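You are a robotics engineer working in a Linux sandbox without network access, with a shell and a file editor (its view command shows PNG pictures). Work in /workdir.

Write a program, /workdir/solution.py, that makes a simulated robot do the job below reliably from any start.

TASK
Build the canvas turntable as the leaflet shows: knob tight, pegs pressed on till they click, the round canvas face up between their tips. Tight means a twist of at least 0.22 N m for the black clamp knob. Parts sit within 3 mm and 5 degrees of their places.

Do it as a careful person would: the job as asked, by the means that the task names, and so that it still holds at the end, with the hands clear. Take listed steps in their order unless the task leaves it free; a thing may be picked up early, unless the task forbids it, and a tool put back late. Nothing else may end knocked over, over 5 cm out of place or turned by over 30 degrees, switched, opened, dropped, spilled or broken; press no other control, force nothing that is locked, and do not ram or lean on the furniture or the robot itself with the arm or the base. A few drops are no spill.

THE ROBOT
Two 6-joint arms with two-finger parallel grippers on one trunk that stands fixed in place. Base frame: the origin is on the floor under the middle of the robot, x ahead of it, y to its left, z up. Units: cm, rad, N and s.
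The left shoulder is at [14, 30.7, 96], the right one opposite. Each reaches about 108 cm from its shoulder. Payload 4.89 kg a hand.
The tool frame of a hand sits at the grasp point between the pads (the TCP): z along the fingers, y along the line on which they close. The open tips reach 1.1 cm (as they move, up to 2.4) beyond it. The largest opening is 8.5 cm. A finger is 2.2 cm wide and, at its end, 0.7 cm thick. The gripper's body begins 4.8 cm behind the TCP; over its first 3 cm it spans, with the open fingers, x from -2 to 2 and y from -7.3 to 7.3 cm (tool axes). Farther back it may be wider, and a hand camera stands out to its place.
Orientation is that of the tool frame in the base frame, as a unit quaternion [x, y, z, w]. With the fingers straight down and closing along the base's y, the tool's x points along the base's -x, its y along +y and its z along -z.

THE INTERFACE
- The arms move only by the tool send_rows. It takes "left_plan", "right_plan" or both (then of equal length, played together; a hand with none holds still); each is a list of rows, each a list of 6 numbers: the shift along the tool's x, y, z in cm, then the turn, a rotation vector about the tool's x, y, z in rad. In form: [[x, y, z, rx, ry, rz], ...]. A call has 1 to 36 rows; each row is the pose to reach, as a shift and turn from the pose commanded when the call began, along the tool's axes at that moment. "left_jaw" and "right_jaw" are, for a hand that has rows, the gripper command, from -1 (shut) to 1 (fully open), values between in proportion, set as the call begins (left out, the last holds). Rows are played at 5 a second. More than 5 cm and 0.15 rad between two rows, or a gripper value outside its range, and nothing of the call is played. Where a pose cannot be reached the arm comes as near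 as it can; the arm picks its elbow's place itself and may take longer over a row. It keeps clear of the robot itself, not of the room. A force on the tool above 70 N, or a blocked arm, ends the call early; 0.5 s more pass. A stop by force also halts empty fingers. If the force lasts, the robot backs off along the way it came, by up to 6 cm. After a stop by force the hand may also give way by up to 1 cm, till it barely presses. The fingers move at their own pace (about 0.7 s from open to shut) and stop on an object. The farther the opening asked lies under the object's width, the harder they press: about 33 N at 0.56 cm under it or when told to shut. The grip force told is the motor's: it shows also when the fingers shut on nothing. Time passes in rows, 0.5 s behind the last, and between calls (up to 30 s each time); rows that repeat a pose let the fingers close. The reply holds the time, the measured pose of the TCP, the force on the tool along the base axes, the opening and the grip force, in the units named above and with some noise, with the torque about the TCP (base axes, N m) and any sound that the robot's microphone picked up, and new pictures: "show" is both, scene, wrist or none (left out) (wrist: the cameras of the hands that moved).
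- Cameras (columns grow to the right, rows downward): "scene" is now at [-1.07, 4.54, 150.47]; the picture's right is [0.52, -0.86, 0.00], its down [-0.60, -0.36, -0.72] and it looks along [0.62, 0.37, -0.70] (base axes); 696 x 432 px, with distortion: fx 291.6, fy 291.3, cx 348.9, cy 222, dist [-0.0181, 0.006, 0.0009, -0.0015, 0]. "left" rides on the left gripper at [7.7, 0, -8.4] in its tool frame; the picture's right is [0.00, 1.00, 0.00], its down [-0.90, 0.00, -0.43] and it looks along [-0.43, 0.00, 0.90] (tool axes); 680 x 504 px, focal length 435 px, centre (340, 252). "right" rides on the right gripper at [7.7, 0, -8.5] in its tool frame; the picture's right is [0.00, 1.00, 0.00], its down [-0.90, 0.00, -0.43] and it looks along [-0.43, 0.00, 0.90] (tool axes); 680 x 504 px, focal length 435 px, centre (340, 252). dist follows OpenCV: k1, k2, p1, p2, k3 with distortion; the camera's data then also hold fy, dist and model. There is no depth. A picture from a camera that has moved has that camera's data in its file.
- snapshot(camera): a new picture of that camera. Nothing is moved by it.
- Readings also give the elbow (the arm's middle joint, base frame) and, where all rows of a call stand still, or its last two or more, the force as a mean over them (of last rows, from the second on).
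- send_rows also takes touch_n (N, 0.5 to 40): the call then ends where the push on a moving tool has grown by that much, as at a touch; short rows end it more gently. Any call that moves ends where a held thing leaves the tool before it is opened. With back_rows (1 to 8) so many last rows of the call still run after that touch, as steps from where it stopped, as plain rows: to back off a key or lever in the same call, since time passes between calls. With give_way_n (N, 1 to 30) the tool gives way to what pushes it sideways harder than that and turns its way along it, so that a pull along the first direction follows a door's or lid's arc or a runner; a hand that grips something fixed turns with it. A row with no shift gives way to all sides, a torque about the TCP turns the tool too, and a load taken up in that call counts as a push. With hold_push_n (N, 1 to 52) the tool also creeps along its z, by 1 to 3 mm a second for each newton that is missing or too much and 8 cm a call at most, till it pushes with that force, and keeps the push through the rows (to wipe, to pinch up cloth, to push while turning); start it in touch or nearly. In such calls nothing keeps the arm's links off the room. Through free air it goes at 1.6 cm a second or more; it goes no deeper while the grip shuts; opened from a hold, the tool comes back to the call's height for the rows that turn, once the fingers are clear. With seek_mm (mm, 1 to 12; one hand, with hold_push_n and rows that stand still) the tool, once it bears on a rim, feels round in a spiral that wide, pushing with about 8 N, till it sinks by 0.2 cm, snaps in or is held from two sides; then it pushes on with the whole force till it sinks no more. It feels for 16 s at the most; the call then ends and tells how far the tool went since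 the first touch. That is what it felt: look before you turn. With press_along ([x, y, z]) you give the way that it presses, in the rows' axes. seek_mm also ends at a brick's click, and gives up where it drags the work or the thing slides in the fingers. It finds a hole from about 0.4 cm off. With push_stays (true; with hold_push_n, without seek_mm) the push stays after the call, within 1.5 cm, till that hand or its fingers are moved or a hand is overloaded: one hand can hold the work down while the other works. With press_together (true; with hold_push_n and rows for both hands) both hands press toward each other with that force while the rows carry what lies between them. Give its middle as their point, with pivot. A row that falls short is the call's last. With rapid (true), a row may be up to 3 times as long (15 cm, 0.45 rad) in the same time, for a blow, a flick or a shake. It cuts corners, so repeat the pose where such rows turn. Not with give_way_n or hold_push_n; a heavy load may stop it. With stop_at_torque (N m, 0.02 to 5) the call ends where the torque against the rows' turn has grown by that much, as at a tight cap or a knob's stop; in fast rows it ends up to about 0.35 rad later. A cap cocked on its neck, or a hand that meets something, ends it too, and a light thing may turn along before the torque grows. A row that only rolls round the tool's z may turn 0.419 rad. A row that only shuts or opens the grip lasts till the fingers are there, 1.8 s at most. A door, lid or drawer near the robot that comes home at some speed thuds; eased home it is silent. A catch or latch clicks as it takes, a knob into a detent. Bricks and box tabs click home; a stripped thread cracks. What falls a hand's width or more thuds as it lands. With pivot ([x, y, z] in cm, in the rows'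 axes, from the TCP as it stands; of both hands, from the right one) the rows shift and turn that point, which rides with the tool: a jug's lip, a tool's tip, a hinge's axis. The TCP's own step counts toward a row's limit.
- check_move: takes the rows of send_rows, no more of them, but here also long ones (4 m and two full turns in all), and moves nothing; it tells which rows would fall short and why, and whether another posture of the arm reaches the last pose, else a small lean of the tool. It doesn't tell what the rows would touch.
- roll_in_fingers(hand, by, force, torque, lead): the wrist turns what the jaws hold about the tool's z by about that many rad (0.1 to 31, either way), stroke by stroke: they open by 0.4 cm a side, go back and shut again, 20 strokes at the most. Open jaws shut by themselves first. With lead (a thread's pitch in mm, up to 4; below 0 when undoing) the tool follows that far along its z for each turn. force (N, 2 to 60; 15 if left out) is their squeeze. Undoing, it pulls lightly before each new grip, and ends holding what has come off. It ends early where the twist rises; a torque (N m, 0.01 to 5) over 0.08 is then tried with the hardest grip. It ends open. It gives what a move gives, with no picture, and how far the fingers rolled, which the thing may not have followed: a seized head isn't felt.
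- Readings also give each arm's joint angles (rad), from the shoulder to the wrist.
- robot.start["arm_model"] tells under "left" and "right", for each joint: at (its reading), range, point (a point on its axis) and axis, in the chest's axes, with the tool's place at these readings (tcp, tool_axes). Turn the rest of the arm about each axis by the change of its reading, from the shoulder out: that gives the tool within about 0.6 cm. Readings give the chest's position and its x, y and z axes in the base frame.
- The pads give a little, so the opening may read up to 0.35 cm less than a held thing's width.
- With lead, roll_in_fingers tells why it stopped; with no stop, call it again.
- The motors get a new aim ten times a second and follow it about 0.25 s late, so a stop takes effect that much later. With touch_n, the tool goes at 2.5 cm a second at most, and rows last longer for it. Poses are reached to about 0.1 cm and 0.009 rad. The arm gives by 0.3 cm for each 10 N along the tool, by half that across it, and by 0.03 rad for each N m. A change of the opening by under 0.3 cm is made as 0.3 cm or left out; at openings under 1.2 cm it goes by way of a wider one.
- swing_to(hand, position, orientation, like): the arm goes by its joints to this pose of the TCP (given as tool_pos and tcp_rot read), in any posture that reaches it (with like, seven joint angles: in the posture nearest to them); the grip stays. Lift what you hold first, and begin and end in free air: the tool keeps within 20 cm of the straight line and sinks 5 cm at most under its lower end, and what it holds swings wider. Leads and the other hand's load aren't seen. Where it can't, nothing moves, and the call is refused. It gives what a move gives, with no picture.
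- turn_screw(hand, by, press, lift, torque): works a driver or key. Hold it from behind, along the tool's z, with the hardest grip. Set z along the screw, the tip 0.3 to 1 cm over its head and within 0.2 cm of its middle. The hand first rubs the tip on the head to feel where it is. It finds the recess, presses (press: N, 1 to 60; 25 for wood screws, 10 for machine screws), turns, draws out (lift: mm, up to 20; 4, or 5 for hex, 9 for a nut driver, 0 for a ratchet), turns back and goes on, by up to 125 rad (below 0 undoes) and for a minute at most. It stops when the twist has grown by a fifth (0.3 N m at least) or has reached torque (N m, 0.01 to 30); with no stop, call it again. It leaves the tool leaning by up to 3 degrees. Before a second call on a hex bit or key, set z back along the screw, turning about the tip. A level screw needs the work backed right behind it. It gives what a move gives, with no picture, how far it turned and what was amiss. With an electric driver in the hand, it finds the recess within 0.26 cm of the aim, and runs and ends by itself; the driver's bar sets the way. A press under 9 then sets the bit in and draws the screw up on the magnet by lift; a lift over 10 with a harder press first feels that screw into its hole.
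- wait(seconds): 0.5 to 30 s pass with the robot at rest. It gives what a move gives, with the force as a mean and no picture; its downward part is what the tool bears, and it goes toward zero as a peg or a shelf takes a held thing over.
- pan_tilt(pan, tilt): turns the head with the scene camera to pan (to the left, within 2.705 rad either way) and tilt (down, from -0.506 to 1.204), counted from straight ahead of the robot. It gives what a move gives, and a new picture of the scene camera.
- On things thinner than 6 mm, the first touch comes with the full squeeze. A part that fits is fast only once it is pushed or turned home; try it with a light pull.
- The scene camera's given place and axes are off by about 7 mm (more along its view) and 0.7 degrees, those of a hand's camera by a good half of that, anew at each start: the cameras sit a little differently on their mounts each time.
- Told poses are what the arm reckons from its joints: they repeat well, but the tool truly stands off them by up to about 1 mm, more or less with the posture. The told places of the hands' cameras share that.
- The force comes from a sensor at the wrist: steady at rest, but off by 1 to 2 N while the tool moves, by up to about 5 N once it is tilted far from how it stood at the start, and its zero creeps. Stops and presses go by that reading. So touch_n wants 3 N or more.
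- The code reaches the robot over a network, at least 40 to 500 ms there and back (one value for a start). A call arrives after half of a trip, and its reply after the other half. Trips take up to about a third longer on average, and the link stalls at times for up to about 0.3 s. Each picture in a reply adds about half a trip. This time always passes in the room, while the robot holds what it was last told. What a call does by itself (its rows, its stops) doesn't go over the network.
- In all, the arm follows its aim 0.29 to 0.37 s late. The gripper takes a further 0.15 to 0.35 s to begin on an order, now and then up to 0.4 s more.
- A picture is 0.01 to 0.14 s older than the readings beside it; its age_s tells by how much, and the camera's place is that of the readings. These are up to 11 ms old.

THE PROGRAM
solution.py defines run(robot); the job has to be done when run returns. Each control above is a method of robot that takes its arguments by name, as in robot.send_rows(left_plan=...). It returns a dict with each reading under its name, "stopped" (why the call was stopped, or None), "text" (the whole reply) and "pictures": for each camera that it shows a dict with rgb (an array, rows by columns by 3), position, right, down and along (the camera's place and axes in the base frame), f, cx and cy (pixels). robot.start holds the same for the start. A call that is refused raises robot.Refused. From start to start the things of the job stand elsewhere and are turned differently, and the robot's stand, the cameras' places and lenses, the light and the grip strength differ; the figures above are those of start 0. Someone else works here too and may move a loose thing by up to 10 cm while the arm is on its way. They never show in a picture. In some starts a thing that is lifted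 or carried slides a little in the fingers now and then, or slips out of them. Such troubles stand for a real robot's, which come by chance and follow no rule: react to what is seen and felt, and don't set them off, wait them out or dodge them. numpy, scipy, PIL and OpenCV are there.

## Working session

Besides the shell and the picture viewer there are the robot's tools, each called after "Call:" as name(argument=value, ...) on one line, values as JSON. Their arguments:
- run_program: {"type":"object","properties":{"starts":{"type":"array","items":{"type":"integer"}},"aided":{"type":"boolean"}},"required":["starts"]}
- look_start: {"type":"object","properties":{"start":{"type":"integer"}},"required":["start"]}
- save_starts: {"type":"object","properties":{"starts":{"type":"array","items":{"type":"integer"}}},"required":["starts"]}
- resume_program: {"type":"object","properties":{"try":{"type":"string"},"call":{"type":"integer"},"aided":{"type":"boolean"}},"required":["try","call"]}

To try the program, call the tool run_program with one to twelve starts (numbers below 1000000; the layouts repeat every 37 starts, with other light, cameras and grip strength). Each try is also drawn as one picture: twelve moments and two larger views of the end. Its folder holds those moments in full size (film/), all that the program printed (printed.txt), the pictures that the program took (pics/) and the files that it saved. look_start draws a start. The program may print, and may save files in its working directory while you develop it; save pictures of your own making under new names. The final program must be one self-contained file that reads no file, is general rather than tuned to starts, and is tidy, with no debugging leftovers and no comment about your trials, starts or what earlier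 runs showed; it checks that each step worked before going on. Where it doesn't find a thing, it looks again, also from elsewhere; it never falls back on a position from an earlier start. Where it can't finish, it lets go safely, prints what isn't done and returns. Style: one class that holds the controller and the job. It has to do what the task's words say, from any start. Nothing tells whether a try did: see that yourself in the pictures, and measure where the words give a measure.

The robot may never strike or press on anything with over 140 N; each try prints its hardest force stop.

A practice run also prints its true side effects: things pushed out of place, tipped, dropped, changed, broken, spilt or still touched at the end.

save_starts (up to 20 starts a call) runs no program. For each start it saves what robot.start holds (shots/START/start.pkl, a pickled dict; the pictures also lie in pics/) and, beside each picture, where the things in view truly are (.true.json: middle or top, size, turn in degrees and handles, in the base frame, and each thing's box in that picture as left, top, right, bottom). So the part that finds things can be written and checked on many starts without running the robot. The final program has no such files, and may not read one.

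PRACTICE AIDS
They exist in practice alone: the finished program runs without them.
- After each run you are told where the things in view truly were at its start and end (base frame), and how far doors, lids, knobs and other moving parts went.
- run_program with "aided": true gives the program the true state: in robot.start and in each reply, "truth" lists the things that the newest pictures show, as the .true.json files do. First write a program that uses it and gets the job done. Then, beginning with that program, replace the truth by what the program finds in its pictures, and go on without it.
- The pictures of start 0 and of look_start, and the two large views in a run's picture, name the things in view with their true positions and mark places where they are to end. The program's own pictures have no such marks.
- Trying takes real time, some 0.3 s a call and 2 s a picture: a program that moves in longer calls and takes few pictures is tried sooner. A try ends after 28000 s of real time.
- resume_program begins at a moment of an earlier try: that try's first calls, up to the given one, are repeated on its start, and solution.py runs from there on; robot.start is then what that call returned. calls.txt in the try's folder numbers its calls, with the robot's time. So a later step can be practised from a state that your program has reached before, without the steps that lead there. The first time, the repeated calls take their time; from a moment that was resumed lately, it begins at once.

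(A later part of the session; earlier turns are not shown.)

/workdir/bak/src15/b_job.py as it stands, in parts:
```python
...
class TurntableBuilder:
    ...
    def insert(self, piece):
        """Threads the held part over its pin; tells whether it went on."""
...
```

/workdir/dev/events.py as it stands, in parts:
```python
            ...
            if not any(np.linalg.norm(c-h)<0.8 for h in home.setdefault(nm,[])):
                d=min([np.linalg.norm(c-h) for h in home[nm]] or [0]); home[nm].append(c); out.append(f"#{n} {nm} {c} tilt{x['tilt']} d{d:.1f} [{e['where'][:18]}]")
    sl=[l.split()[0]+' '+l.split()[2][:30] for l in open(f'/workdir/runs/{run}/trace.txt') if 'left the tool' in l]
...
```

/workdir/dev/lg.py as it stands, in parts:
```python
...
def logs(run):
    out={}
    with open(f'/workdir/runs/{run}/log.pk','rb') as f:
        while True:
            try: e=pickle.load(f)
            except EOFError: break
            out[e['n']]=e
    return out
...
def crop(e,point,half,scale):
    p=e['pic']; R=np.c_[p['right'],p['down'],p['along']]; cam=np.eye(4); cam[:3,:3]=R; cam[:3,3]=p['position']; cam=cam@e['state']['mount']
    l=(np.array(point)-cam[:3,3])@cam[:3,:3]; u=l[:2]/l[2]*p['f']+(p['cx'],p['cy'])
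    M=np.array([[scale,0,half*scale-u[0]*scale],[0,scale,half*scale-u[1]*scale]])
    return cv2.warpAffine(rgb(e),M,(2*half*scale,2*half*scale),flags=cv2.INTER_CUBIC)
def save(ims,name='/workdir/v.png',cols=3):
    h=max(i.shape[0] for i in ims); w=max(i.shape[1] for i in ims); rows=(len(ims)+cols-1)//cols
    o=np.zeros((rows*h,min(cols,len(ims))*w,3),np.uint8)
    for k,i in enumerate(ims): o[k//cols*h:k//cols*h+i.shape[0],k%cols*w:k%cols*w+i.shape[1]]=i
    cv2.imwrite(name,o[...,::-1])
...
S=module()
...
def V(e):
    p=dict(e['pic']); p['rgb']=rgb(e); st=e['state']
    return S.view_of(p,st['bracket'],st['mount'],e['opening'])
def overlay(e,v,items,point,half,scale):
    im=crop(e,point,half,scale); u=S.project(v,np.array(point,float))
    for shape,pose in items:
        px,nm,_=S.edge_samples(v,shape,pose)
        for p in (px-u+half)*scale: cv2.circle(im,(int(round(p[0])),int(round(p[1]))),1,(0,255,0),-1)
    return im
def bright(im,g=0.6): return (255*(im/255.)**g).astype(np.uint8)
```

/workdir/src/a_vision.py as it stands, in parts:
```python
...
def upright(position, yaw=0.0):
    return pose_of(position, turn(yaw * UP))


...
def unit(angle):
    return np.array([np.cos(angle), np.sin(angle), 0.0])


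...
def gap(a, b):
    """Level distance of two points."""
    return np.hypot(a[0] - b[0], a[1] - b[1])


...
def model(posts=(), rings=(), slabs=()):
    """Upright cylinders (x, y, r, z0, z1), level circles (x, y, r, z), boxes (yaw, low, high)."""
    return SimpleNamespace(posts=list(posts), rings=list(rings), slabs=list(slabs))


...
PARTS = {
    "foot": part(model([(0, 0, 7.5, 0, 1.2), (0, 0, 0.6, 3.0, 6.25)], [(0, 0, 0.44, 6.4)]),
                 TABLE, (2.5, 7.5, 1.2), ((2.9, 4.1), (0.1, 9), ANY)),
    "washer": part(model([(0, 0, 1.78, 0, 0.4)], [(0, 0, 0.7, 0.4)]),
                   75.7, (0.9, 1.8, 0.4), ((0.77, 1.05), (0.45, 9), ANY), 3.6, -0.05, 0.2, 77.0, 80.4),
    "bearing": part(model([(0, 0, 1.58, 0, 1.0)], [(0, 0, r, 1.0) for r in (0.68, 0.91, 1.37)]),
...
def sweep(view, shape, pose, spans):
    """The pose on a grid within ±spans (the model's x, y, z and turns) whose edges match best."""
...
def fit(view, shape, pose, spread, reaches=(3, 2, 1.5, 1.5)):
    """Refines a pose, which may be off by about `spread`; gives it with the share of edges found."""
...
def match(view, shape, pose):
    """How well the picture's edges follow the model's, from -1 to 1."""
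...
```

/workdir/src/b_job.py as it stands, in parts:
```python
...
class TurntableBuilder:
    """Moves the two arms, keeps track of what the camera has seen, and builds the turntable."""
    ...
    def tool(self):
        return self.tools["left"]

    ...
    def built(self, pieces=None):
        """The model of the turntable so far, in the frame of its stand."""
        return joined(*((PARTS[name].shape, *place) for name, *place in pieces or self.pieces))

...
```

```bash
cd /workdir; sed -i "s/x\['tilt'\]/x.get('tilt')/" dev/events.py; python3 dev/events.py 012 013 014 016
```

```text
013_start38 last 339 SLIPS ['#109 travel<look_at_turntable<inser', '#309 travel<seated<add']
      #38 stick [117.7  31.3  83.9] tilt13 d0.0 [find<pick<add]
      #113 arm [46.6 58.8 76.6] tilt0 d1.5 [find<pick<add]
      #147 stick [118.1  27.1  83.9] tilt13 d4.2 [find<pick<add]
      #147 lid [105.6  -0.6  77.8] tiltNone d0.0 [find<pick<add]
      #147 pot [119.2  29.3  80.4] tilt0 d0.0 [find<pick<add]
      #149 lid [98.8 -8.  77.8] tiltNone d10.0 [pick<add]
      #163 cap [99.6 -8.6 77.8] tilt90 d0.0 [find<pick<add]
      #165 cap [ 95.7 -12.3  78.7] tilt90 d5.5 [pick<add]
013_start42 last 378 SLIPS ['#220 travel<look_at_turntable<inser', '#270 ease_off<press_home<add', '#271 travel<seated<add', '#300 travel<seated<add', '#348 push<press_home<add']
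      #38 stick [117.7  31.3  83.9] tilt13 d0.0 [find<pick<add]
      #38 stick [118.1  27.1  83.9] tilt13 d4.2 [find<pick<add]
      #140 pot [119.2  29.3  80.4] tilt0 d0.0 [find<pick<add]
      #140 lid [98.8 -8.  77.8] tiltNone d0.0 [find<pick<add]
      #140 stick [121.6  29.5  83.9] tilt13 d4.2 [find<pick<add]
      #142 cap [ 95.7 -12.3  78.7] tilt90 d0.0 [pick<add]
      #158 bottle [109.6  -4.2  77.8] tilt90 d0.0 [pick<add]
      #224 peg [67.6 30.7 77.2] tilt0 d4.3 [find<pick<add]
013_start47 last 90 SLIPS []
      #38 stick [117.7  31.3  83.9] tilt13 d0.0 [find<pick<add]
      #38 stick [118.1  27.1  83.9] tilt13 d4.2 [find<pick<add]
      #78 cap [ 95.7 -12.3  78.7] tilt90 d0.0 [overlook<find<pick]
      #78 lid [98.8 -8.  77.8] tiltNone d0.0 [overlook<find<pick]
      #78 cap [99.6 -8.6 77.8] tilt90 d5.5 [overlook<find<pick]
      #78 lid [105.6  -0.6  77.8] tiltNone d10.0 [overlook<find<pick]
013_start51 last 101 SLIPS []
      #49 stick [117.7  31.4  83.9] tilt13 d0.0 [find<pick<add]
      #49 stick [118.1  27.1  83.9] tilt13 d4.3 [find<pick<add]
      #49 pot [119.1  29.3  80.4] tilt0 d0.0 [find<pick<add]
      #89 cap [ 95.7 -12.3  78.7] tilt90 d0.0 [overlook<find<pick]
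      #89 lid [98.8 -8.  77.8] tiltNone d0.0 [overlook<find<pick]
      #89 lid [ 91.5 -15.3  77.8] tiltNone d10.3 [overlook<find<pick]
      #89 cap [99.6 -8.6 77.8] tilt90 d5.5 [overlook<find<pick]
014_start39 last 351 SLIPS []
      #41 stick [117.7  31.3  83.9] tilt13 d0.0 [find<pick<add]
      #41 stick [118.1  27.1  83.9] tilt13 d4.2 [find<pick<add]
      #41 pot [119.2  29.3  80.4] tilt0 d0.0 [find<pick<add]
      #144 stick [121.6  29.5  83.9] tilt13 d4.2 [find<pick<add]
      #146 cap [99.6 -8.6 77.8] tilt90 d0.0 [pick<add]
      #162 cap [ 95.7 -12.3  78.7] tilt90 d5.5 [pick<add]
      #242 lid [ 91.5 -15.3  77.8] tiltNone d0.0 [find<pick<add]
      #242 cap [ 92.2 -16.   77.8] tilt90 d5.2 [find<pick<add]
014_start40 last 362 SLIPS ['#27 move<pick<add']
      #50 stick [117.7  31.3  83.9] tilt13 d0.0 [find<pick<add]
      #50 stick [118.1  27.1  83.9] tilt13 d4.2 [find<pick<add]
      #149 pot [119.2  29.3  80.4] tilt0 d0.0 [find<pick<add]
      #149 stick [121.6  29.5  83.9] tilt13 d4.2 [find<pick<add]
      #274 lid [ 83.4 -21.6  77.8] tiltNone d0.0 [find<pick<add]
      #274 cap [ 84.2 -22.3  77.8] tilt90 d0.0 [find<pick<add]
014_start41 last 146 SLIPS ['#45 move<pick<add', '#153 travel<put_back<add']
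      #40 stick [117.7  31.3  83.9] tilt13 d0.0 [find<pick<add]
      #40 stick [118.1  27.1  83.9] tilt13 d4.2 [find<pick<add]
014_start43 last 244 SLIPS []
      #38 stick [117.7  31.4  83.9] tilt13 d0.0 [find<pick<add]
      #38 stick [118.1  27.1  83.9] tilt13 d4.3 [find<pick<add]
      #40 bearing [77.1 37.7 75.4] tilt0 d7.6 [pick<add]
014_start44 last 477 SLIPS ['#330 move<pick<add']
      #41 stick [117.7  31.3  83.9] tilt13 d0.0 [find<pick<add]
      #41 stick [118.1  27.1  83.9] tilt13 d4.2 [find<pick<add]
      #251 pot [119.2  29.3  80.4] tilt0 d0.0 [find<pick<add]
      #251 lid [105.6  -0.6  77.8] tiltNone d0.0 [find<pick<add]
      #253 cap [106.4  -1.3  77.8] tilt90 d0.0 [pick<add]
      #269 lid [98.8 -8.  77.8] tiltNone d10.0 [pick<add]
      #269 cap [99.6 -8.6 77.8] tilt90 d10.0 [pick<add]
      #385 peg [72.8 26.1 77.2] tilt0 d3.0 [pick<add]
014_start45 last 348 SLIPS []
      #39 stick [117.7  31.3  83.9] tilt13 d0.0 [find<pick<add]
      #39 stick [118.1  27.1  83.9] tilt13 d4.2 [find<pick<add]
      #135 pot [119.2  29.3  80.4] tilt0 d0.0 [find<pick<add]
      #137 cap [106.4  -1.3  77.8] tilt90 d0.0 [pick<add]
      #153 lid [98.8 -8.  77.8] tiltNone d0.0 [pick<add]
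      #153 cap [99.6 -8.6 77.8] tilt90 d10.0 [pick<add]
014_start46 last 365 SLIPS []
      #38 stick [117.7  31.3  83.9] tilt13 d0.0 [find<pick<add]
      #38 stick [118.1  27.1  83.9] tilt13 d4.2 [find<pick<add]
      #136 pot [119.2  29.3  80.4] tilt0 d0.0 [find<pick<add]
      #272 lid [ 83.4 -21.6  77.8] tiltNone d0.0 [find<pick<add]
      #274 cap [ 84.2 -22.3  77.8] tilt90 d0.0 [pick<add]
      #299 peg [83.3 20.7 77.2] tilt0 d6.9 [pick<add]
014_start47 last 385 SLIPS []
      #38 stick [117.7  31.3  83.9] tilt13 d0.0 [find<pick<add]
      #38 stick [118.1  27.1  83.9] tilt13 d4.2 [find<pick<add]
      #138 pot [119.2  29.3  80.4] tilt0 d0.0 [find<pick<add]
      #140 ring [75.  32.2 75.5] tilt0 d6.0 [pick<add]
      #140 lid [98.8 -8.  77.8] tiltNone d0.0 [pick<add]
      #160 cap [99.6 -8.6 77.8] tilt90 d0.0 [find<pick<add]
      #162 cap [ 95.7 -12.3  78.7] tilt90 d5.5 [pick<add]
      #241 lid [ 91.5 -15.3  77.8] tiltNone d10.3 [find<pick<add]
014_start48 last 291 SLIPS []
      #39 stick [117.7  31.4  83.9] tilt13 d0.0 [find<pick<add]
      #39 stick [118.1  27.1  83.9] tilt13 d4.3 [find<pick<add]
      #39 pot [119.1  29.3  80.4] tilt0 d0.0 [find<pick<add]
      #217 foot [58.7 46.7 77.2] tilt0 d1.3 [look_at_turntable<]
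014_start49 last 169 SLIPS []
      #141 ring [83.1 31.4 75.5] tilt0 d8.5 [pick<add]
014_start50 last 357 SLIPS []
      #43 stick [118.1  27.1  83.9] tilt13 d4.2 [find<pick<add]
      #144 pot [119.2  29.3  80.4] tilt0 d0.0 [find<pick<add]
      #144 stick [121.6  29.5  83.9] tilt13 d4.2 [find<pick<add]
      #160 lid [ 91.5 -15.3  77.8] tiltNone d0.0 [find<pick<add]
      #162 knob [79.3 28.7 75.8] tilt0 d8.2 [pick<add]
      #162 cap [ 92.2 -16.   77.8] tilt90 d0.0 [pick<add]
      #272 lid [ 83.4 -21.6  77.8] tiltNone d10.3 [find<pick<add]
      #272 jar [ 99.  -15.4  78.7] tilt90 d0.0 [find<pick<add]
014_start51 last 293 SLIPS []
      #38 stick [117.7  31.4  83.9] tilt13 d0.0 [find<pick<add]
      #38 stick [118.1  27.1  83.9] tilt13 d4.3 [find<pick<add]
      #38 pot [119.1  29.3  80.4] tilt0 d0.0 [find<pick<add]
      #130 foot [60.9 45.4 77.2] tilt0 d0.8 [look_at_turntable<]
      #227 foot [59.9 44.9 77.2] tilt0 d1.1 [look_at_turntable<]
      #280 foot [59.2 44.4 77.2] tilt0 d0.9 [look_at_turntable<]
016_start41 last 61 SLIPS ['#29 travel<look_at_turntable<threa']
      #31 washer [40.4 80.6 76.7] tilt90 d2.3 [overlook<find<gras]
      #61 ring [81.5 30.  75.5] tilt0 d4.6 [overlook<find<gras]
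      #61 canvas [90.5 41.  78.8] tilt13 d5.6 [overlook<find<gras]
      #61 stick [117.7  31.3  83.9] tilt13 d0.0 [overlook<find<gras]
016_start45 last 326 SLIPS []
      #41 stick [117.7  31.3  83.9] tilt13 d0.0 [find<grasp<add]
      #41 stick [118.1  27.1  83.9] tilt13 d4.2 [find<grasp<add]
      #143 pot [119.2  29.3  80.4] tilt0 d0.0 [find<grasp<add]
      #145 cap [106.4  -1.3  77.8] tilt90 d0.0 [grasp<add<attempt]
      #159 lid [98.8 -8.  77.8] tiltNone d0.0 [find<grasp<add]
      #159 cap [99.6 -8.6 77.8] tilt90 d10.0 [find<grasp<add]
016_start49 last 352 SLIPS []
016_start51 last 413 SLIPS []
      #38 stick [117.7  31.4  83.9] tilt13 d0.0 [find<grasp<add]
      #38 stick [118.1  27.1  83.9] tilt13 d4.3 [find<grasp<add]
      #38 pot [119.1  29.3  80.4] tilt0 d0.0 [find<grasp<add]
      #154 lid [98.8 -8.  77.8] tiltNone d0.0 [find<grasp<add]
      #154 cap [99.6 -8.6 77.8] tilt90 d0.0 [find<grasp<add]
      #154 cap [ 95.7 -12.3  78.7] tilt90 d5.5 [find<grasp<add]
      #233 lid [ 91.5 -15.3  77.8] tiltNone d10.3 [find<grasp<add]
      #274 peg [55.9 30.2 75.2] tilt91 d12.7 [seated<add<attempt]
```

```bash
cd /workdir; cat > dev/slides.py <<'EOF'
import sys,glob,re,os,numpy as np
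for run in sorted(sum([glob.glob('/workdir/runs/'+p+'*') for p in sys.argv[1:]],[])):
    if not os.path.exists(run+'/trace.txt'): continue
    prev=None; n=0; out=[]; name=''
    for l in open(run+'/trace.txt'):
        if l.startswith('#'): n=l.split()[0]
        m=re.match(r'\s+(pick|grasp) \((\w+)',l)
        if m: prev=None; name=m[2]
        m=re.search(r'measure_grip .* grip \[(.*?)\] tilt \[(.*?)\]',l)
        if m:
            g=np.r_[np.fromstring(m[1],sep=' '),np.fromstring(m[2],sep=' ')]
            if prev is not None and g[2]<6 and (np.abs(g-prev)[:3].max()>0.2 or np.abs(g-prev)[3:].max()>3): out.append(f'{n} {name} {np.round(g-prev,2)}')
            prev=g
    print(os.path.basename(run),out)
EOF
python3 dev/slides.py 012 013 014 016; grep -h -A0 "click_peg<add\|press_home<add" runs/016_start4[59]/trace.txt | grep push | cut -c1-170
```

```text
013_start38 ['#44 washer [ 0.06  0.    0.28  1.3  -0.3 ]', '#60 bearing [-0.02  0.    2.92  0.1   0.  ]', '#76 platter [ 0.03  0.01 -3.01 -0.2  -0.2 ]', '#153 arm [-0.03  0.   -0.3   1.    0.1 ]', '#169 ring [-0.02  0.02  0.61 -1.2   0.2 ]', '#229 knob [-0.06  0.01  0.84 -2.1  -0.6 ]', '#270 peg [ 0.04  0.01 -0.24  2.    0.2 ]']
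013_start42 ['#63 bearing [-0.08  0.03  3.09  0.5  -0.2 ]', '#82 platter [-0.04 -0.04 -3.15 -0.6   0.5 ]', '#146 arm [ 0.03 -0.03 -0.48 -0.5   0.4 ]', '#162 ring [ 0.08  0.02  0.6  -1.5  -0.3 ]', '#219 knob [-0.1  -0.01  0.67  0.5   0.2 ]', '#316 peg [-4.00e-02 -3.00e-02 -9.90e-01 -3.47e+01 -5.00e-01]', '#318 peg [  0.43   0.02  -0.12 -10.9    0.4 ]']
013_start47 ['#44 washer [0.08 0.   0.34 1.6  0.2 ]']
013_start51 ['#55 washer [0.01 0.   0.32 4.1  0.  ]']
014_start39 ['#47 washer [-0.09  0.03  0.28  0.4  -0.1 ]', '#66 bearing [0.05 0.   2.94 0.   0.1 ]', '#82 platter [-0.06 -0.01 -2.86  0.2   0.2 ]', '#150 arm [-0.01  0.   -0.24  0.4  -0.1 ]', '#166 ring [-0.01 -0.01  0.61 -0.4   0.4 ]', '#225 knob [ 0.   -0.01  0.54  0.3  -0.2 ]']
014_start40 ['#56 washer [-0.17  0.    0.34  0.1   0.3 ]', '#75 bearing [ 0.08  0.    2.94 -0.3   0.  ]', '#91 platter [ 0.01  0.   -3.07  0.1   0.  ]', '#139 arm [ 0.1  -0.01 -0.11 -4.    0.6 ]', '#155 arm [-0.05  0.   -0.28  0.2   0.  ]', '#171 ring [ 0.06  0.    0.52 -0.5  -0.3 ]', '#230 knob [-0.03 -0.01  0.25  0.    0.  ]']
014_start41 []
014_start43 []
014_start44 ['#32 washer [-0.18 -0.03  0.25  1.6   0.2 ]', '#47 washer [ 0.25  0.    0.14 -1.6  -0.2 ]', '#171 bearing [-0.02  0.    2.92 -0.3   0.3 ]', '#191 platter [-0.01  0.01 -2.95  0.2   0.2 ]', '#207 arm [-0.39 -0.18  1.15 13.9  -0.4 ]', '#211 arm [  0.45   0.03  -0.76 -10.4   -0.4 ]', '#225 arm [-0.01 -0.01 -0.37 -3.8   0.6 ]', '#257 arm [ 0.18  0.   -0.6   3.1   0.3 ]', '#273 ring [-0.11  0.    0.66  0.3  -0.2 ]', '#418 peg [ 0.01 -0.02 -0.28  0.5  -0.5 ]']
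014_start45 ['#45 washer [ 0.02 -0.01  0.31  0.2   0.2 ]', '#61 bearing [ 0.04  0.01  2.92 -0.2  -0.4 ]', '#77 platter [-0.03 -0.01 -3.    0.1   0.2 ]', '#125 arm [-0.04  0.   -0.39 -2.1   0.1 ]', '#141 arm [ 0.03  0.   -0.33  0.    0.2 ]', '#157 ring [-0.04  0.    0.57  0.1  -0.1 ]', '#216 knob [ 0.    0.    0.71 -0.3   0.2 ]']
014_start46 ['#44 washer [ 0.04 -0.04  0.33 -0.1   0.3 ]', '#60 bearing [-0.02  0.02  2.85  0.2  -0.4 ]', '#76 platter [ 0.01 -0.02 -2.93 -0.2   0.5 ]', '#142 arm [ 0.1   0.   -0.31  0.3  -0.1 ]', '#158 ring [-0.04  0.    0.5  -0.4   0.  ]', '#218 knob [-0.08  0.01  0.64  0.5  -0.3 ]']
014_start47 ['#44 washer [ 0.04 -0.01  0.31  0.3   0.  ]', '#64 bearing [ 0.07 -0.01  2.88 -0.    0.1 ]', '#80 platter [-0.06  0.01 -2.94  0.   -0.1 ]', '#166 ring [-0.03  0.    0.6   0.    0.2 ]', '#223 knob [ 0.01  0.    0.61  0.6  -0.1 ]']
014_start48 ['#45 washer [-0.03  0.02  0.34 -0.   -0.2 ]']
014_start49 ['#65 bearing [-0.05  0.01  2.92  0.2  -0.1 ]', '#81 platter [ 0.06 -0.02 -3.   -0.5   0.1 ]']
014_start50 ['#49 washer [-0.03  0.    0.28  0.    0.1 ]', '#65 bearing [ 0.06  0.02  2.81  0.   -0.2 ]', '#86 platter [-0.03  0.   -2.87  0.1   0.1 ]', '#102 arm [ 0.1   0.01 -0.27  2.7   0.1 ]', '#150 arm [-0.11  0.01 -0.34  0.2  -0.3 ]', '#230 knob [ 0.08 -0.01  0.68  0.    0.1 ]']
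014_start51 ['#44 washer [-0.02 -0.01  0.31  0.1   0.5 ]']
016_start41 []
016_start45 ['#119 arm [-0.04  0.    0.1   3.5   0.  ]']
016_start49 ['#32 washer [-0.15  0.04  0.21  0.2  -0.2 ]', '#64 platter [ 0.01 -0.03  0.51 -0.1   0.3 ]']
016_start51 []
#230 t498.1 push<click_peg<add n6 {'hold_push_n': 28} l[71.42, 56.64, 84.88] F[-0.2, 2.3, 25.6] Mz-0.01 w2.39 j7 -0.279 heard: snap
#251 t538.6 push<click_peg<add n6 {'hold_push_n': 28} l[59.39, 54.73, 84.92] F[-5.9, 1.9, 25.9] Mz-0.08 w2.37 j7 -0.335 heard: snap
#272 t579.0 push<click_peg<add n6 {'hold_push_n': 28} l[61.64, 42.49, 84.94] F[-2.5, -6.5, 26.5] Mz0.02 w2.37 j7 -0.077 heard: snap
#294 t620.3 push<click_peg<add n6 {'hold_push_n': 28} l[73.41, 44.93, 85.18] F[1.7, -0.7, 26.0] Mz-0.01 w2.39 j7 -0.061
#295 t622.3 push<click_peg<add n6 {'hold_push_n': 40} l[73.49, 44.99, 84.78] F[2.4, -0.2, 38.9] Mz-0.01 w2.37 j7 -0.059 heard: snap
#238 t539.2 push<click_peg<add n6 {'hold_push_n': 28} l[71.64, 54.71, 85.23] F[0.1, 1.2, 25.6] Mz0.0 w2.39 j7 -0.253
#239 t541.3 push<click_peg<add n6 {'hold_push_n': 40} l[71.68, 54.73, 84.8] F[-1.6, 0.3, 38.9] Mz0.01 w2.39 j7 -0.255 heard: snap
#261 t584.1 push<click_peg<add n6 {'hold_push_n': 28} l[59.53, 52.97, 84.86] F[-6.6, 2.4, 26.8] Mz-0.04 w2.35 j7 -0.321 heard: snap
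#282 t624.7 push<click_peg<add n6 {'hold_push_n': 28} l[61.63, 40.69, 84.88] F[-3.2, -5.2, 25.0] Mz0.03 w2.39 j7 -0.051 heard: snap
#303 t664.8 push<click_peg<add n6 {'hold_push_n': 28} l[73.51, 42.94, 84.92] F[2.5, -0.2, 24.9] Mz0.02 w2.39 j7 -0.045 heard: snap
```

```bash
cd /workdir; cat > /tmp/a.py <<'EOF'
import sys; sys.path.insert(0,'/workdir/dev')
from lg import *
import re
ims=[]
for run in ('016_start51','016_start45','016_start49'):
  L=logs(run); T=open(f'/workdir/runs/{run}/trace.txt').read().split('\n')
  for n in sorted(L):
    e=L[n]; st=e['state']
    if e['where'].startswith('thread') and st['held'].name=='peg':
        v=V(e); p=v.tool@st['held'].grip
        arm=min([x for x in e['truth'] if x['name'].endswith(' arm')],key=lambda x:S.gap(x['centre'],p[:3,3]))
        peg=min([x for x in e['truth'] if x['name'].endswith(' peg')],key=lambda x:S.gap(x['centre'],p[:3,3]))
        u=S.unit(np.radians(arm['yaw'])); stud=np.array(arm['centre'])+2.6*u; d=np.array(peg['centre'])-stud
        i=[k for k,l in enumerate(T) if l.startswith(f'#{n} ')][0]; o=[]
        for l in T[i+1:i+9]:
            m=re.search(r'l\[(.*?)\] F\[(.*?)\]',l)
            if m and ('push' in l or 'touch_n' in l):
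                q=np.fromstring(m[1],sep=','); F=np.fromstring(m[2],sep=','); w=np.cross(S.UP,u); dq=q-v.tool[:3,3]
                o.append(f"z{q[2]-st['held'].grip[2,3]:.2f} d({dq@u:.2f},{dq@w:.2f}) F({F@u:.0f},{F@w:.0f},{F[2]:.0f}){'S' if 'snap' in l else ''}")
        print(run[-2:],n,f"off r{d@u:.2f} t{d@np.cross(S.UP,u):.2f}",' | '.join(o))
        if run.endswith('51') and n in (263,305): ims.append(bright(crop(e,p[:3,3],70,4)))
save(ims,cols=2)
EOF
python3 /tmp/a.py
```

```text
51 222 off r-0.08 t0.10 z82.72 d(0.10,-0.01) F(0,0,0) | z82.13 d(0.28,-0.07) F(4,0,6) | z81.46 d(0.44,-0.15) F(2,-1,27)S
51 243 off r0.12 t-0.00 z82.50 d(0.01,-0.03) F(-0,-1,0) | z81.49 d(0.23,-0.10) F(6,-1,21)S
51 263 off r0.06 t-0.06 z82.51 d(-0.02,0.02) F(-1,-0,1) | z82.44 d(0.02,-0.00) F(1,-1,10) | z82.12 d(0.05,0.09) F(-1,-2,24) | z80.87 d(-0.02,0.15) F(-3,-1,28) | z80.87 d(-0.03,0.10) F(-1,-7,50)
51 305 off r0.16 t-0.12 z82.56 d(0.03,0.07) F(0,0,1) | z82.04 d(0.09,0.07) F(6,-0,7) | z81.40 d(0.24,0.13) F(9,1,27)S
51 325 off r0.09 t-0.09 z82.74 d(0.01,-0.06) F(0,0,1) | z82.24 d(0.09,-0.04) F(6,-0,5) | z81.53 d(0.29,0.11) F(4,1,27)S
45 227 off r-0.08 t0.10 z82.78 d(0.11,0.02) F(0,-1,2) | z82.37 d(0.22,0.06) F(2,-0,7) | z81.53 d(0.37,-0.01) F(2,2,26)S
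45 248 off r0.06 t0.03 z82.64 d(-0.01,0.04) F(-1,-0,0) | z82.18 d(0.09,0.02) F(5,0,7) | z81.55 d(0.22,-0.08) F(6,2,26)S
45 269 off r-0.02 t-0.11 z82.52 d(0.11,0.03) F(-3,1,1) | z82.13 d(0.15,0.07) F(2,1,7) | z81.50 d(0.34,0.19) F(7,1,26)S
45 291 off r-0.02 t-0.02 z82.76 d(0.01,-0.01) F(1,-0,2) | z82.39 d(0.10,0.00) F(7,-0,7) | z81.82 d(0.27,0.17) F(2,0,26) | z81.42 d(0.30,0.27) F(2,1,39)S
49 235 off r-0.10 t0.01 z82.78 d(0.09,0.09) F(1,-0,2) | z82.39 d(0.19,0.11) F(5,-0,7) | z81.86 d(0.39,-0.01) F(1,1,26) | z81.43 d(0.43,-0.03) F(-1,1,39)S
49 258 off r0.06 t0.08 z82.70 d(-0.05,0.01) F(-0,-1,2) | z82.28 d(0.03,-0.04) F(4,-0,6) | z81.53 d(0.20,-0.10) F(7,2,27)S
49 279 off r0.04 t-0.15 z82.62 d(0.11,0.26) F(-0,-0,2) | z82.26 d(0.17,0.22) F(3,0,6) | z81.52 d(0.34,0.35) F(6,0,25)S
49 300 off r-0.04 t-0.12 z82.67 d(0.10,0.09) F(0,1,2) | z82.36 d(0.17,0.06) F(3,1,6) | z81.54 d(0.36,0.22) F(2,1,25)S
```

View /workdir/v.png

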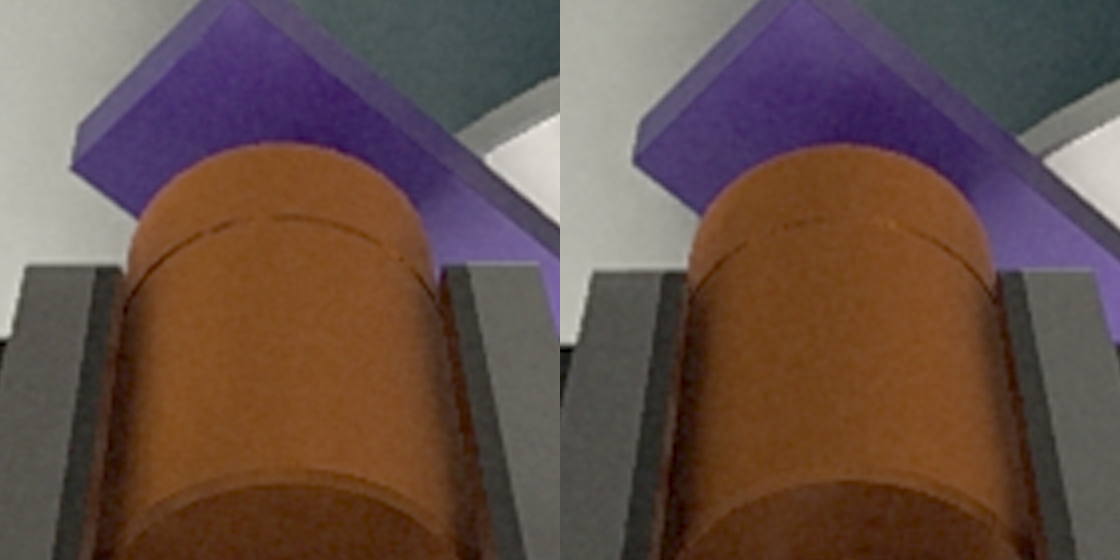

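```bash
cd /workdir; cat > /tmp/a.py <<'EOF'
import sys; sys.path.insert(0,'/workdir/dev')
from lg import *
ims=[]
for run,n0 in (('016_start49',333),('016_start51',358),('016_start45',324),('014_start46',350),('014_start50',340),('013_start38',320)):
  L=logs(run)
  for n in sorted(L):
    e=L[n]; st=e['state']
    if n<n0 or st['held'] or not e['truth']: continue
    c=[x for x in e['truth'] if x['name'].endswith('blank canvas')]; pg=[x['centre'] for x in e['truth'] if x['name'].endswith(' peg')]
    if not c or c[0]['centre'][2]<86 or len(pg)<4: continue
    v=V(e); b=S.TurntableBuilder.__new__(S.TurntableBuilder); b.__dict__.update(st)
    pieces=[p for p in b.pieces if p[0] in('arm','peg')]; pegs=b.built(pieces)
    seat=S.upright(np.r_[b.stand[:2,3],85.7]); can=S.PARTS['canvas'].shape
    base=list(v.blockers); v.blockers=base+[(S.model([(0,0,8.05,-12,1.6)]),seat)]
    stand=S.sweep(v,pegs,b.stand,[.3,.3,0,0,0,.1]); stand,s1=S.fit(v,pegs,stand,[1,1,0,0,0,.1])
    v.blockers=base+[(pegs,stand)]; seat[:2,3]=stand[:2,3]
    out=[]
    for sh in (can,S.CANVAS_RIM,S.model(rings=[(0,0,7.55,1.55)])):
        p=S.sweep(v,sh,seat,[.6,.6,0,0,0,0]); p,s2=S.fit(v,sh,p,[1,1,0,0,0,0]); out.append(f'{p[:2,3]-stand[:2,3]} {s2:.2f}')
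    print(run[-2:],n,f'h{v.camera[2,3]-85.7:.0f} s1 {s1:.2f}',*out,'true',np.array(c[0]['centre'][:2])-np.mean(pg,0)[:2],c[0]['tilt'])
    if n in (338,363,340): ims.append(overlay(e,v,[(can,p),(pegs,stand)],seat[:3,3],180,2))
save(ims[:2],cols=2)
EOF
python3 /tmp/a.py
```

```text
49 334 h22 s1 0.52 [-0.25 -0.06] 0.58 [-0.09 -0.07] 0.34 [-0.14 -0.02] 0.47 true [-0.25 -0.12] 0
49 336 h26 s1 0.73 [-0.21 -0.06] 0.50 [-0.15 -0.02] 0.34 [-0.18 -0.04] 0.45 true [-0.25 -0.12] 0
49 338 h34 s1 0.74 [-0.22 -0.03] 0.56 [-0.19 -0.02] 0.50 [-0.21 -0.06] 0.57 true [-0.25 -0.12] 0
49 340 h29 s1 0.64 [-0.24 -0.07] 0.64 [-0.18  0.01] 0.40 [-0.16 -0.01] 0.50 true [-0.25 -0.12] 0
49 342 h18 s1 0.57 [-0.17 -0.13] 0.59 [-0.06 -0.16] 0.27 [-0.1  -0.18] 0.41 true [-0.25 -0.12] 0
49 344 h18 s1 0.52 [-0.17 -0.12] 0.58 [-0.05 -0.13] 0.25 [-0.08 -0.08] 0.39 true [-0.25 -0.12] 0
49 346 h36 s1 0.71 [-0.23 -0.07] 0.80 [-0.22 -0.11] 0.52 [-0.14 -0.08] 0.54 true [-0.25 -0.12] 0
49 348 h18 s1 0.54 [-0.19 -0.13] 0.54 [-0.05 -0.19] 0.28 [-0.1  -0.15] 0.44 true [-0.25 -0.12] 0
49 350 h36 s1 0.70 [-0.24 -0.07] 0.76 [-0.22 -0.08] 0.54 [-0.27 -0.11] 0.58 true [-0.25 -0.12] 0
49 352 h18 s1 0.57 [-0.21 -0.12] 0.53 [-0.06 -0.18] 0.28 [-0.1  -0.13] 0.40 true [-0.25 -0.12] 0
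51 359 h22 s1 0.60 [ 0.06 -0.19] 0.59 [ 0.19 -0.3 ] 0.35 [ 0.14 -0.27] 0.45 true [ 0.   -0.22] 0
51 361 h26 s1 0.78 [ 0.04 -0.24] 0.59 [ 0.02 -0.08] 0.40 [ 0.01 -0.14] 0.46 true [ 0.   -0.22] 0
51 363 h34 s1 0.80 [ 0.03 -0.22] 0.63 [ 0.01 -0.18] 0.50 [-0.01 -0.2 ] 0.56 true [ 0.   -0.22] 0
51 365 h29 s1 0.70 [ 0.01 -0.26] 0.64 [ 0.18 -0.18] 0.38 [ 0.1  -0.14] 0.42 true [ 0.   -0.22] 0
51 367 h17 s1 0.45 [ 0.07 -0.13] 0.49 [ 0.18 -0.4 ] 0.28 [ 0.18 -0.2 ] 0.40 true [ 0.   -0.22] 0
51 369 h17 s1 0.50 [ 0.07 -0.19] 0.52 [ 0.14 -0.39] 0.30 [ 0.17 -0.22] 0.41 true [ 0.   -0.22] 0
51 371 h35 s1 0.76 [-0.03 -0.26] 0.79 [-0.03 -0.32] 0.48 [ 0.09 -0.28] 0.51 true [ 0.   -0.22] 0
51 373 h17 s1 0.45 [ 0.04 -0.19] 0.52 [ 0.15 -0.4 ] 0.30 [ 0.13 -0.3 ] 0.41 true [ 0.   -0.22] 0
51 378 h2 s1 0.70 [0.54 0.11] 0.60 [0.57 0.72] 0.47 [0.58 0.16] 0.72 true [ 0.   -0.22] 0
51 395 h22 s1 0.64 [ 0.09 -0.2 ] 0.62 [ 0.17 -0.36] 0.36 [ 0.15 -0.12] 0.42 true [ 0.03 -0.22] 0
51 397 h26 s1 0.74 [ 0.05 -0.29] 0.54 [ 0.03 -0.09] 0.35 [ 0.08 -0.19] 0.38 true [ 0.03 -0.22] 0
51 399 h34 s1 0.78 [ 0.03 -0.27] 0.64 [ 0.01 -0.3 ] 0.50 [-0.01 -0.24] 0.55 true [ 0.03 -0.22] 0
51 401 h29 s1 0.71 [ 0.05 -0.24] 0.63 [-0.02 -0.32] 0.38 [ 0.01 -0.21] 0.36 true [ 0.03 -0.22] 0
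51 403 h17 s1 0.48 [ 0.07 -0.26] 0.50 [ 0.15 -0.38] 0.30 [ 0.17 -0.25] 0.40 true [ 0.03 -0.22] 0
51 405 h17 s1 0.54 [ 0.06 -0.18] 0.60 [ 0.1 -0.4] 0.32 [ 0.15 -0.32] 0.41 true [ 0.03 -0.22] 0
51 407 h35 s1 0.76 [-0.   -0.28] 0.76 [ 0.14 -0.34] 0.45 [ 0.1  -0.32] 0.53 true [ 0.03 -0.22] 0
51 409 h17 s1 0.45 [ 0.02 -0.24] 0.59 [ 0.14 -0.36] 0.30 [ 0.13 -0.29] 0.44 true [ 0.03 -0.22] 0
51 411 h35 s1 0.74 [-0.01 -0.27] 0.79 [ 0.14 -0.3 ] 0.43 [ 0.07 -0.32] 0.49 true [ 0.03 -0.22] 0
51 413 h17 s1 0.57 [ 0.07 -0.16] 0.54 [ 0.12 -0.39] 0.33 [ 0.12 -0.33] 0.44 true [ 0.03 -0.22] 0
45 326 h22 s1 0.63 [-0.08  0.02] 0.60 [ 0.05 -0.03] 0.35 [-0.03  0.13] 0.45 true [-0.15  0.07] 0
46 353 h17 s1 0.32 [-0.39 -0.59] 0.26 [-0.49 -0.5 ] 0.23 [-0.41 -0.51] 0.24 true [-0.15 -0.62] 5
46 355 h17 s1 0.30 [-0.28 -0.49] 0.26 [-0.48 -0.47] 0.24 [-0.42 -0.5 ] 0.27 true [-0.15 -0.62] 5
46 357 h17 s1 0.57 [ 0.01 -0.59] 0.27 [-0.29 -0.6 ] 0.23 [-0.24 -0.63] 0.28 true [-0.15 -0.62] 5
46 359 h35 s1 0.71 [-0.21 -0.62] 0.57 [-0.21 -0.62] 0.44 [-0.27 -0.63] 0.48 true [-0.15 -0.62] 5
46 361 h17 s1 0.56 [-0.01 -0.59] 0.25 [-0.28 -0.59] 0.22 [-0.24 -0.64] 0.26 true [-0.15 -0.62] 5
46 363 h35 s1 0.62 [-0.23 -0.67] 0.59 [-0.27 -0.58] 0.46 [-0.31 -0.63] 0.50 true [-0.15 -0.62] 5
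46 365 h17 s1 0.54 [-0.01 -0.62] 0.29 [-0.26 -0.6 ] 0.24 [-0.18 -0.61] 0.26 true [-0.15 -0.62] 5
50 345 h17 s1 0.45 [-0.32 -0.65] 0.19 [-0.26 -0.66] 0.20 [-0.39 -0.65] 0.23 true [-0.27 -0.82] 5
50 347 h18 s1 0.48 [-0.33 -0.66] 0.19 [-0.33 -0.63] 0.17 [-0.39 -0.65] 0.21 true [-0.27 -0.82] 5
50 349 h17 s1 0.46 [0.38 0.6 ] 0.17 [-0.23 -0.62] 0.18 [-0.26 -0.59] 0.15 true [-0.27 -0.82] 5
50 351 h35 s1 0.65 [-0.28 -0.75] 0.52 [-0.29 -0.72] 0.40 [-0.35 -0.7 ] 0.42 true [-0.27 -0.82] 5
50 353 h18 s1 0.42 [0.56 0.49] 0.14 [-0.34 -0.64] 0.19 [-0.39 -0.64] 0.22 true [-0.27 -0.82] 5
50 355 h35 s1 0.57 [-0.31 -0.69] 0.46 [-0.32 -0.64] 0.36 [-0.38 -0.66] 0.37 true [-0.27 -0.82] 5
50 357 h18 s1 0.45 [-0.31 -0.63] 0.19 [-0.26 -0.64] 0.20 [-0.3  -0.65] 0.20 true [-0.27 -0.82] 5
```

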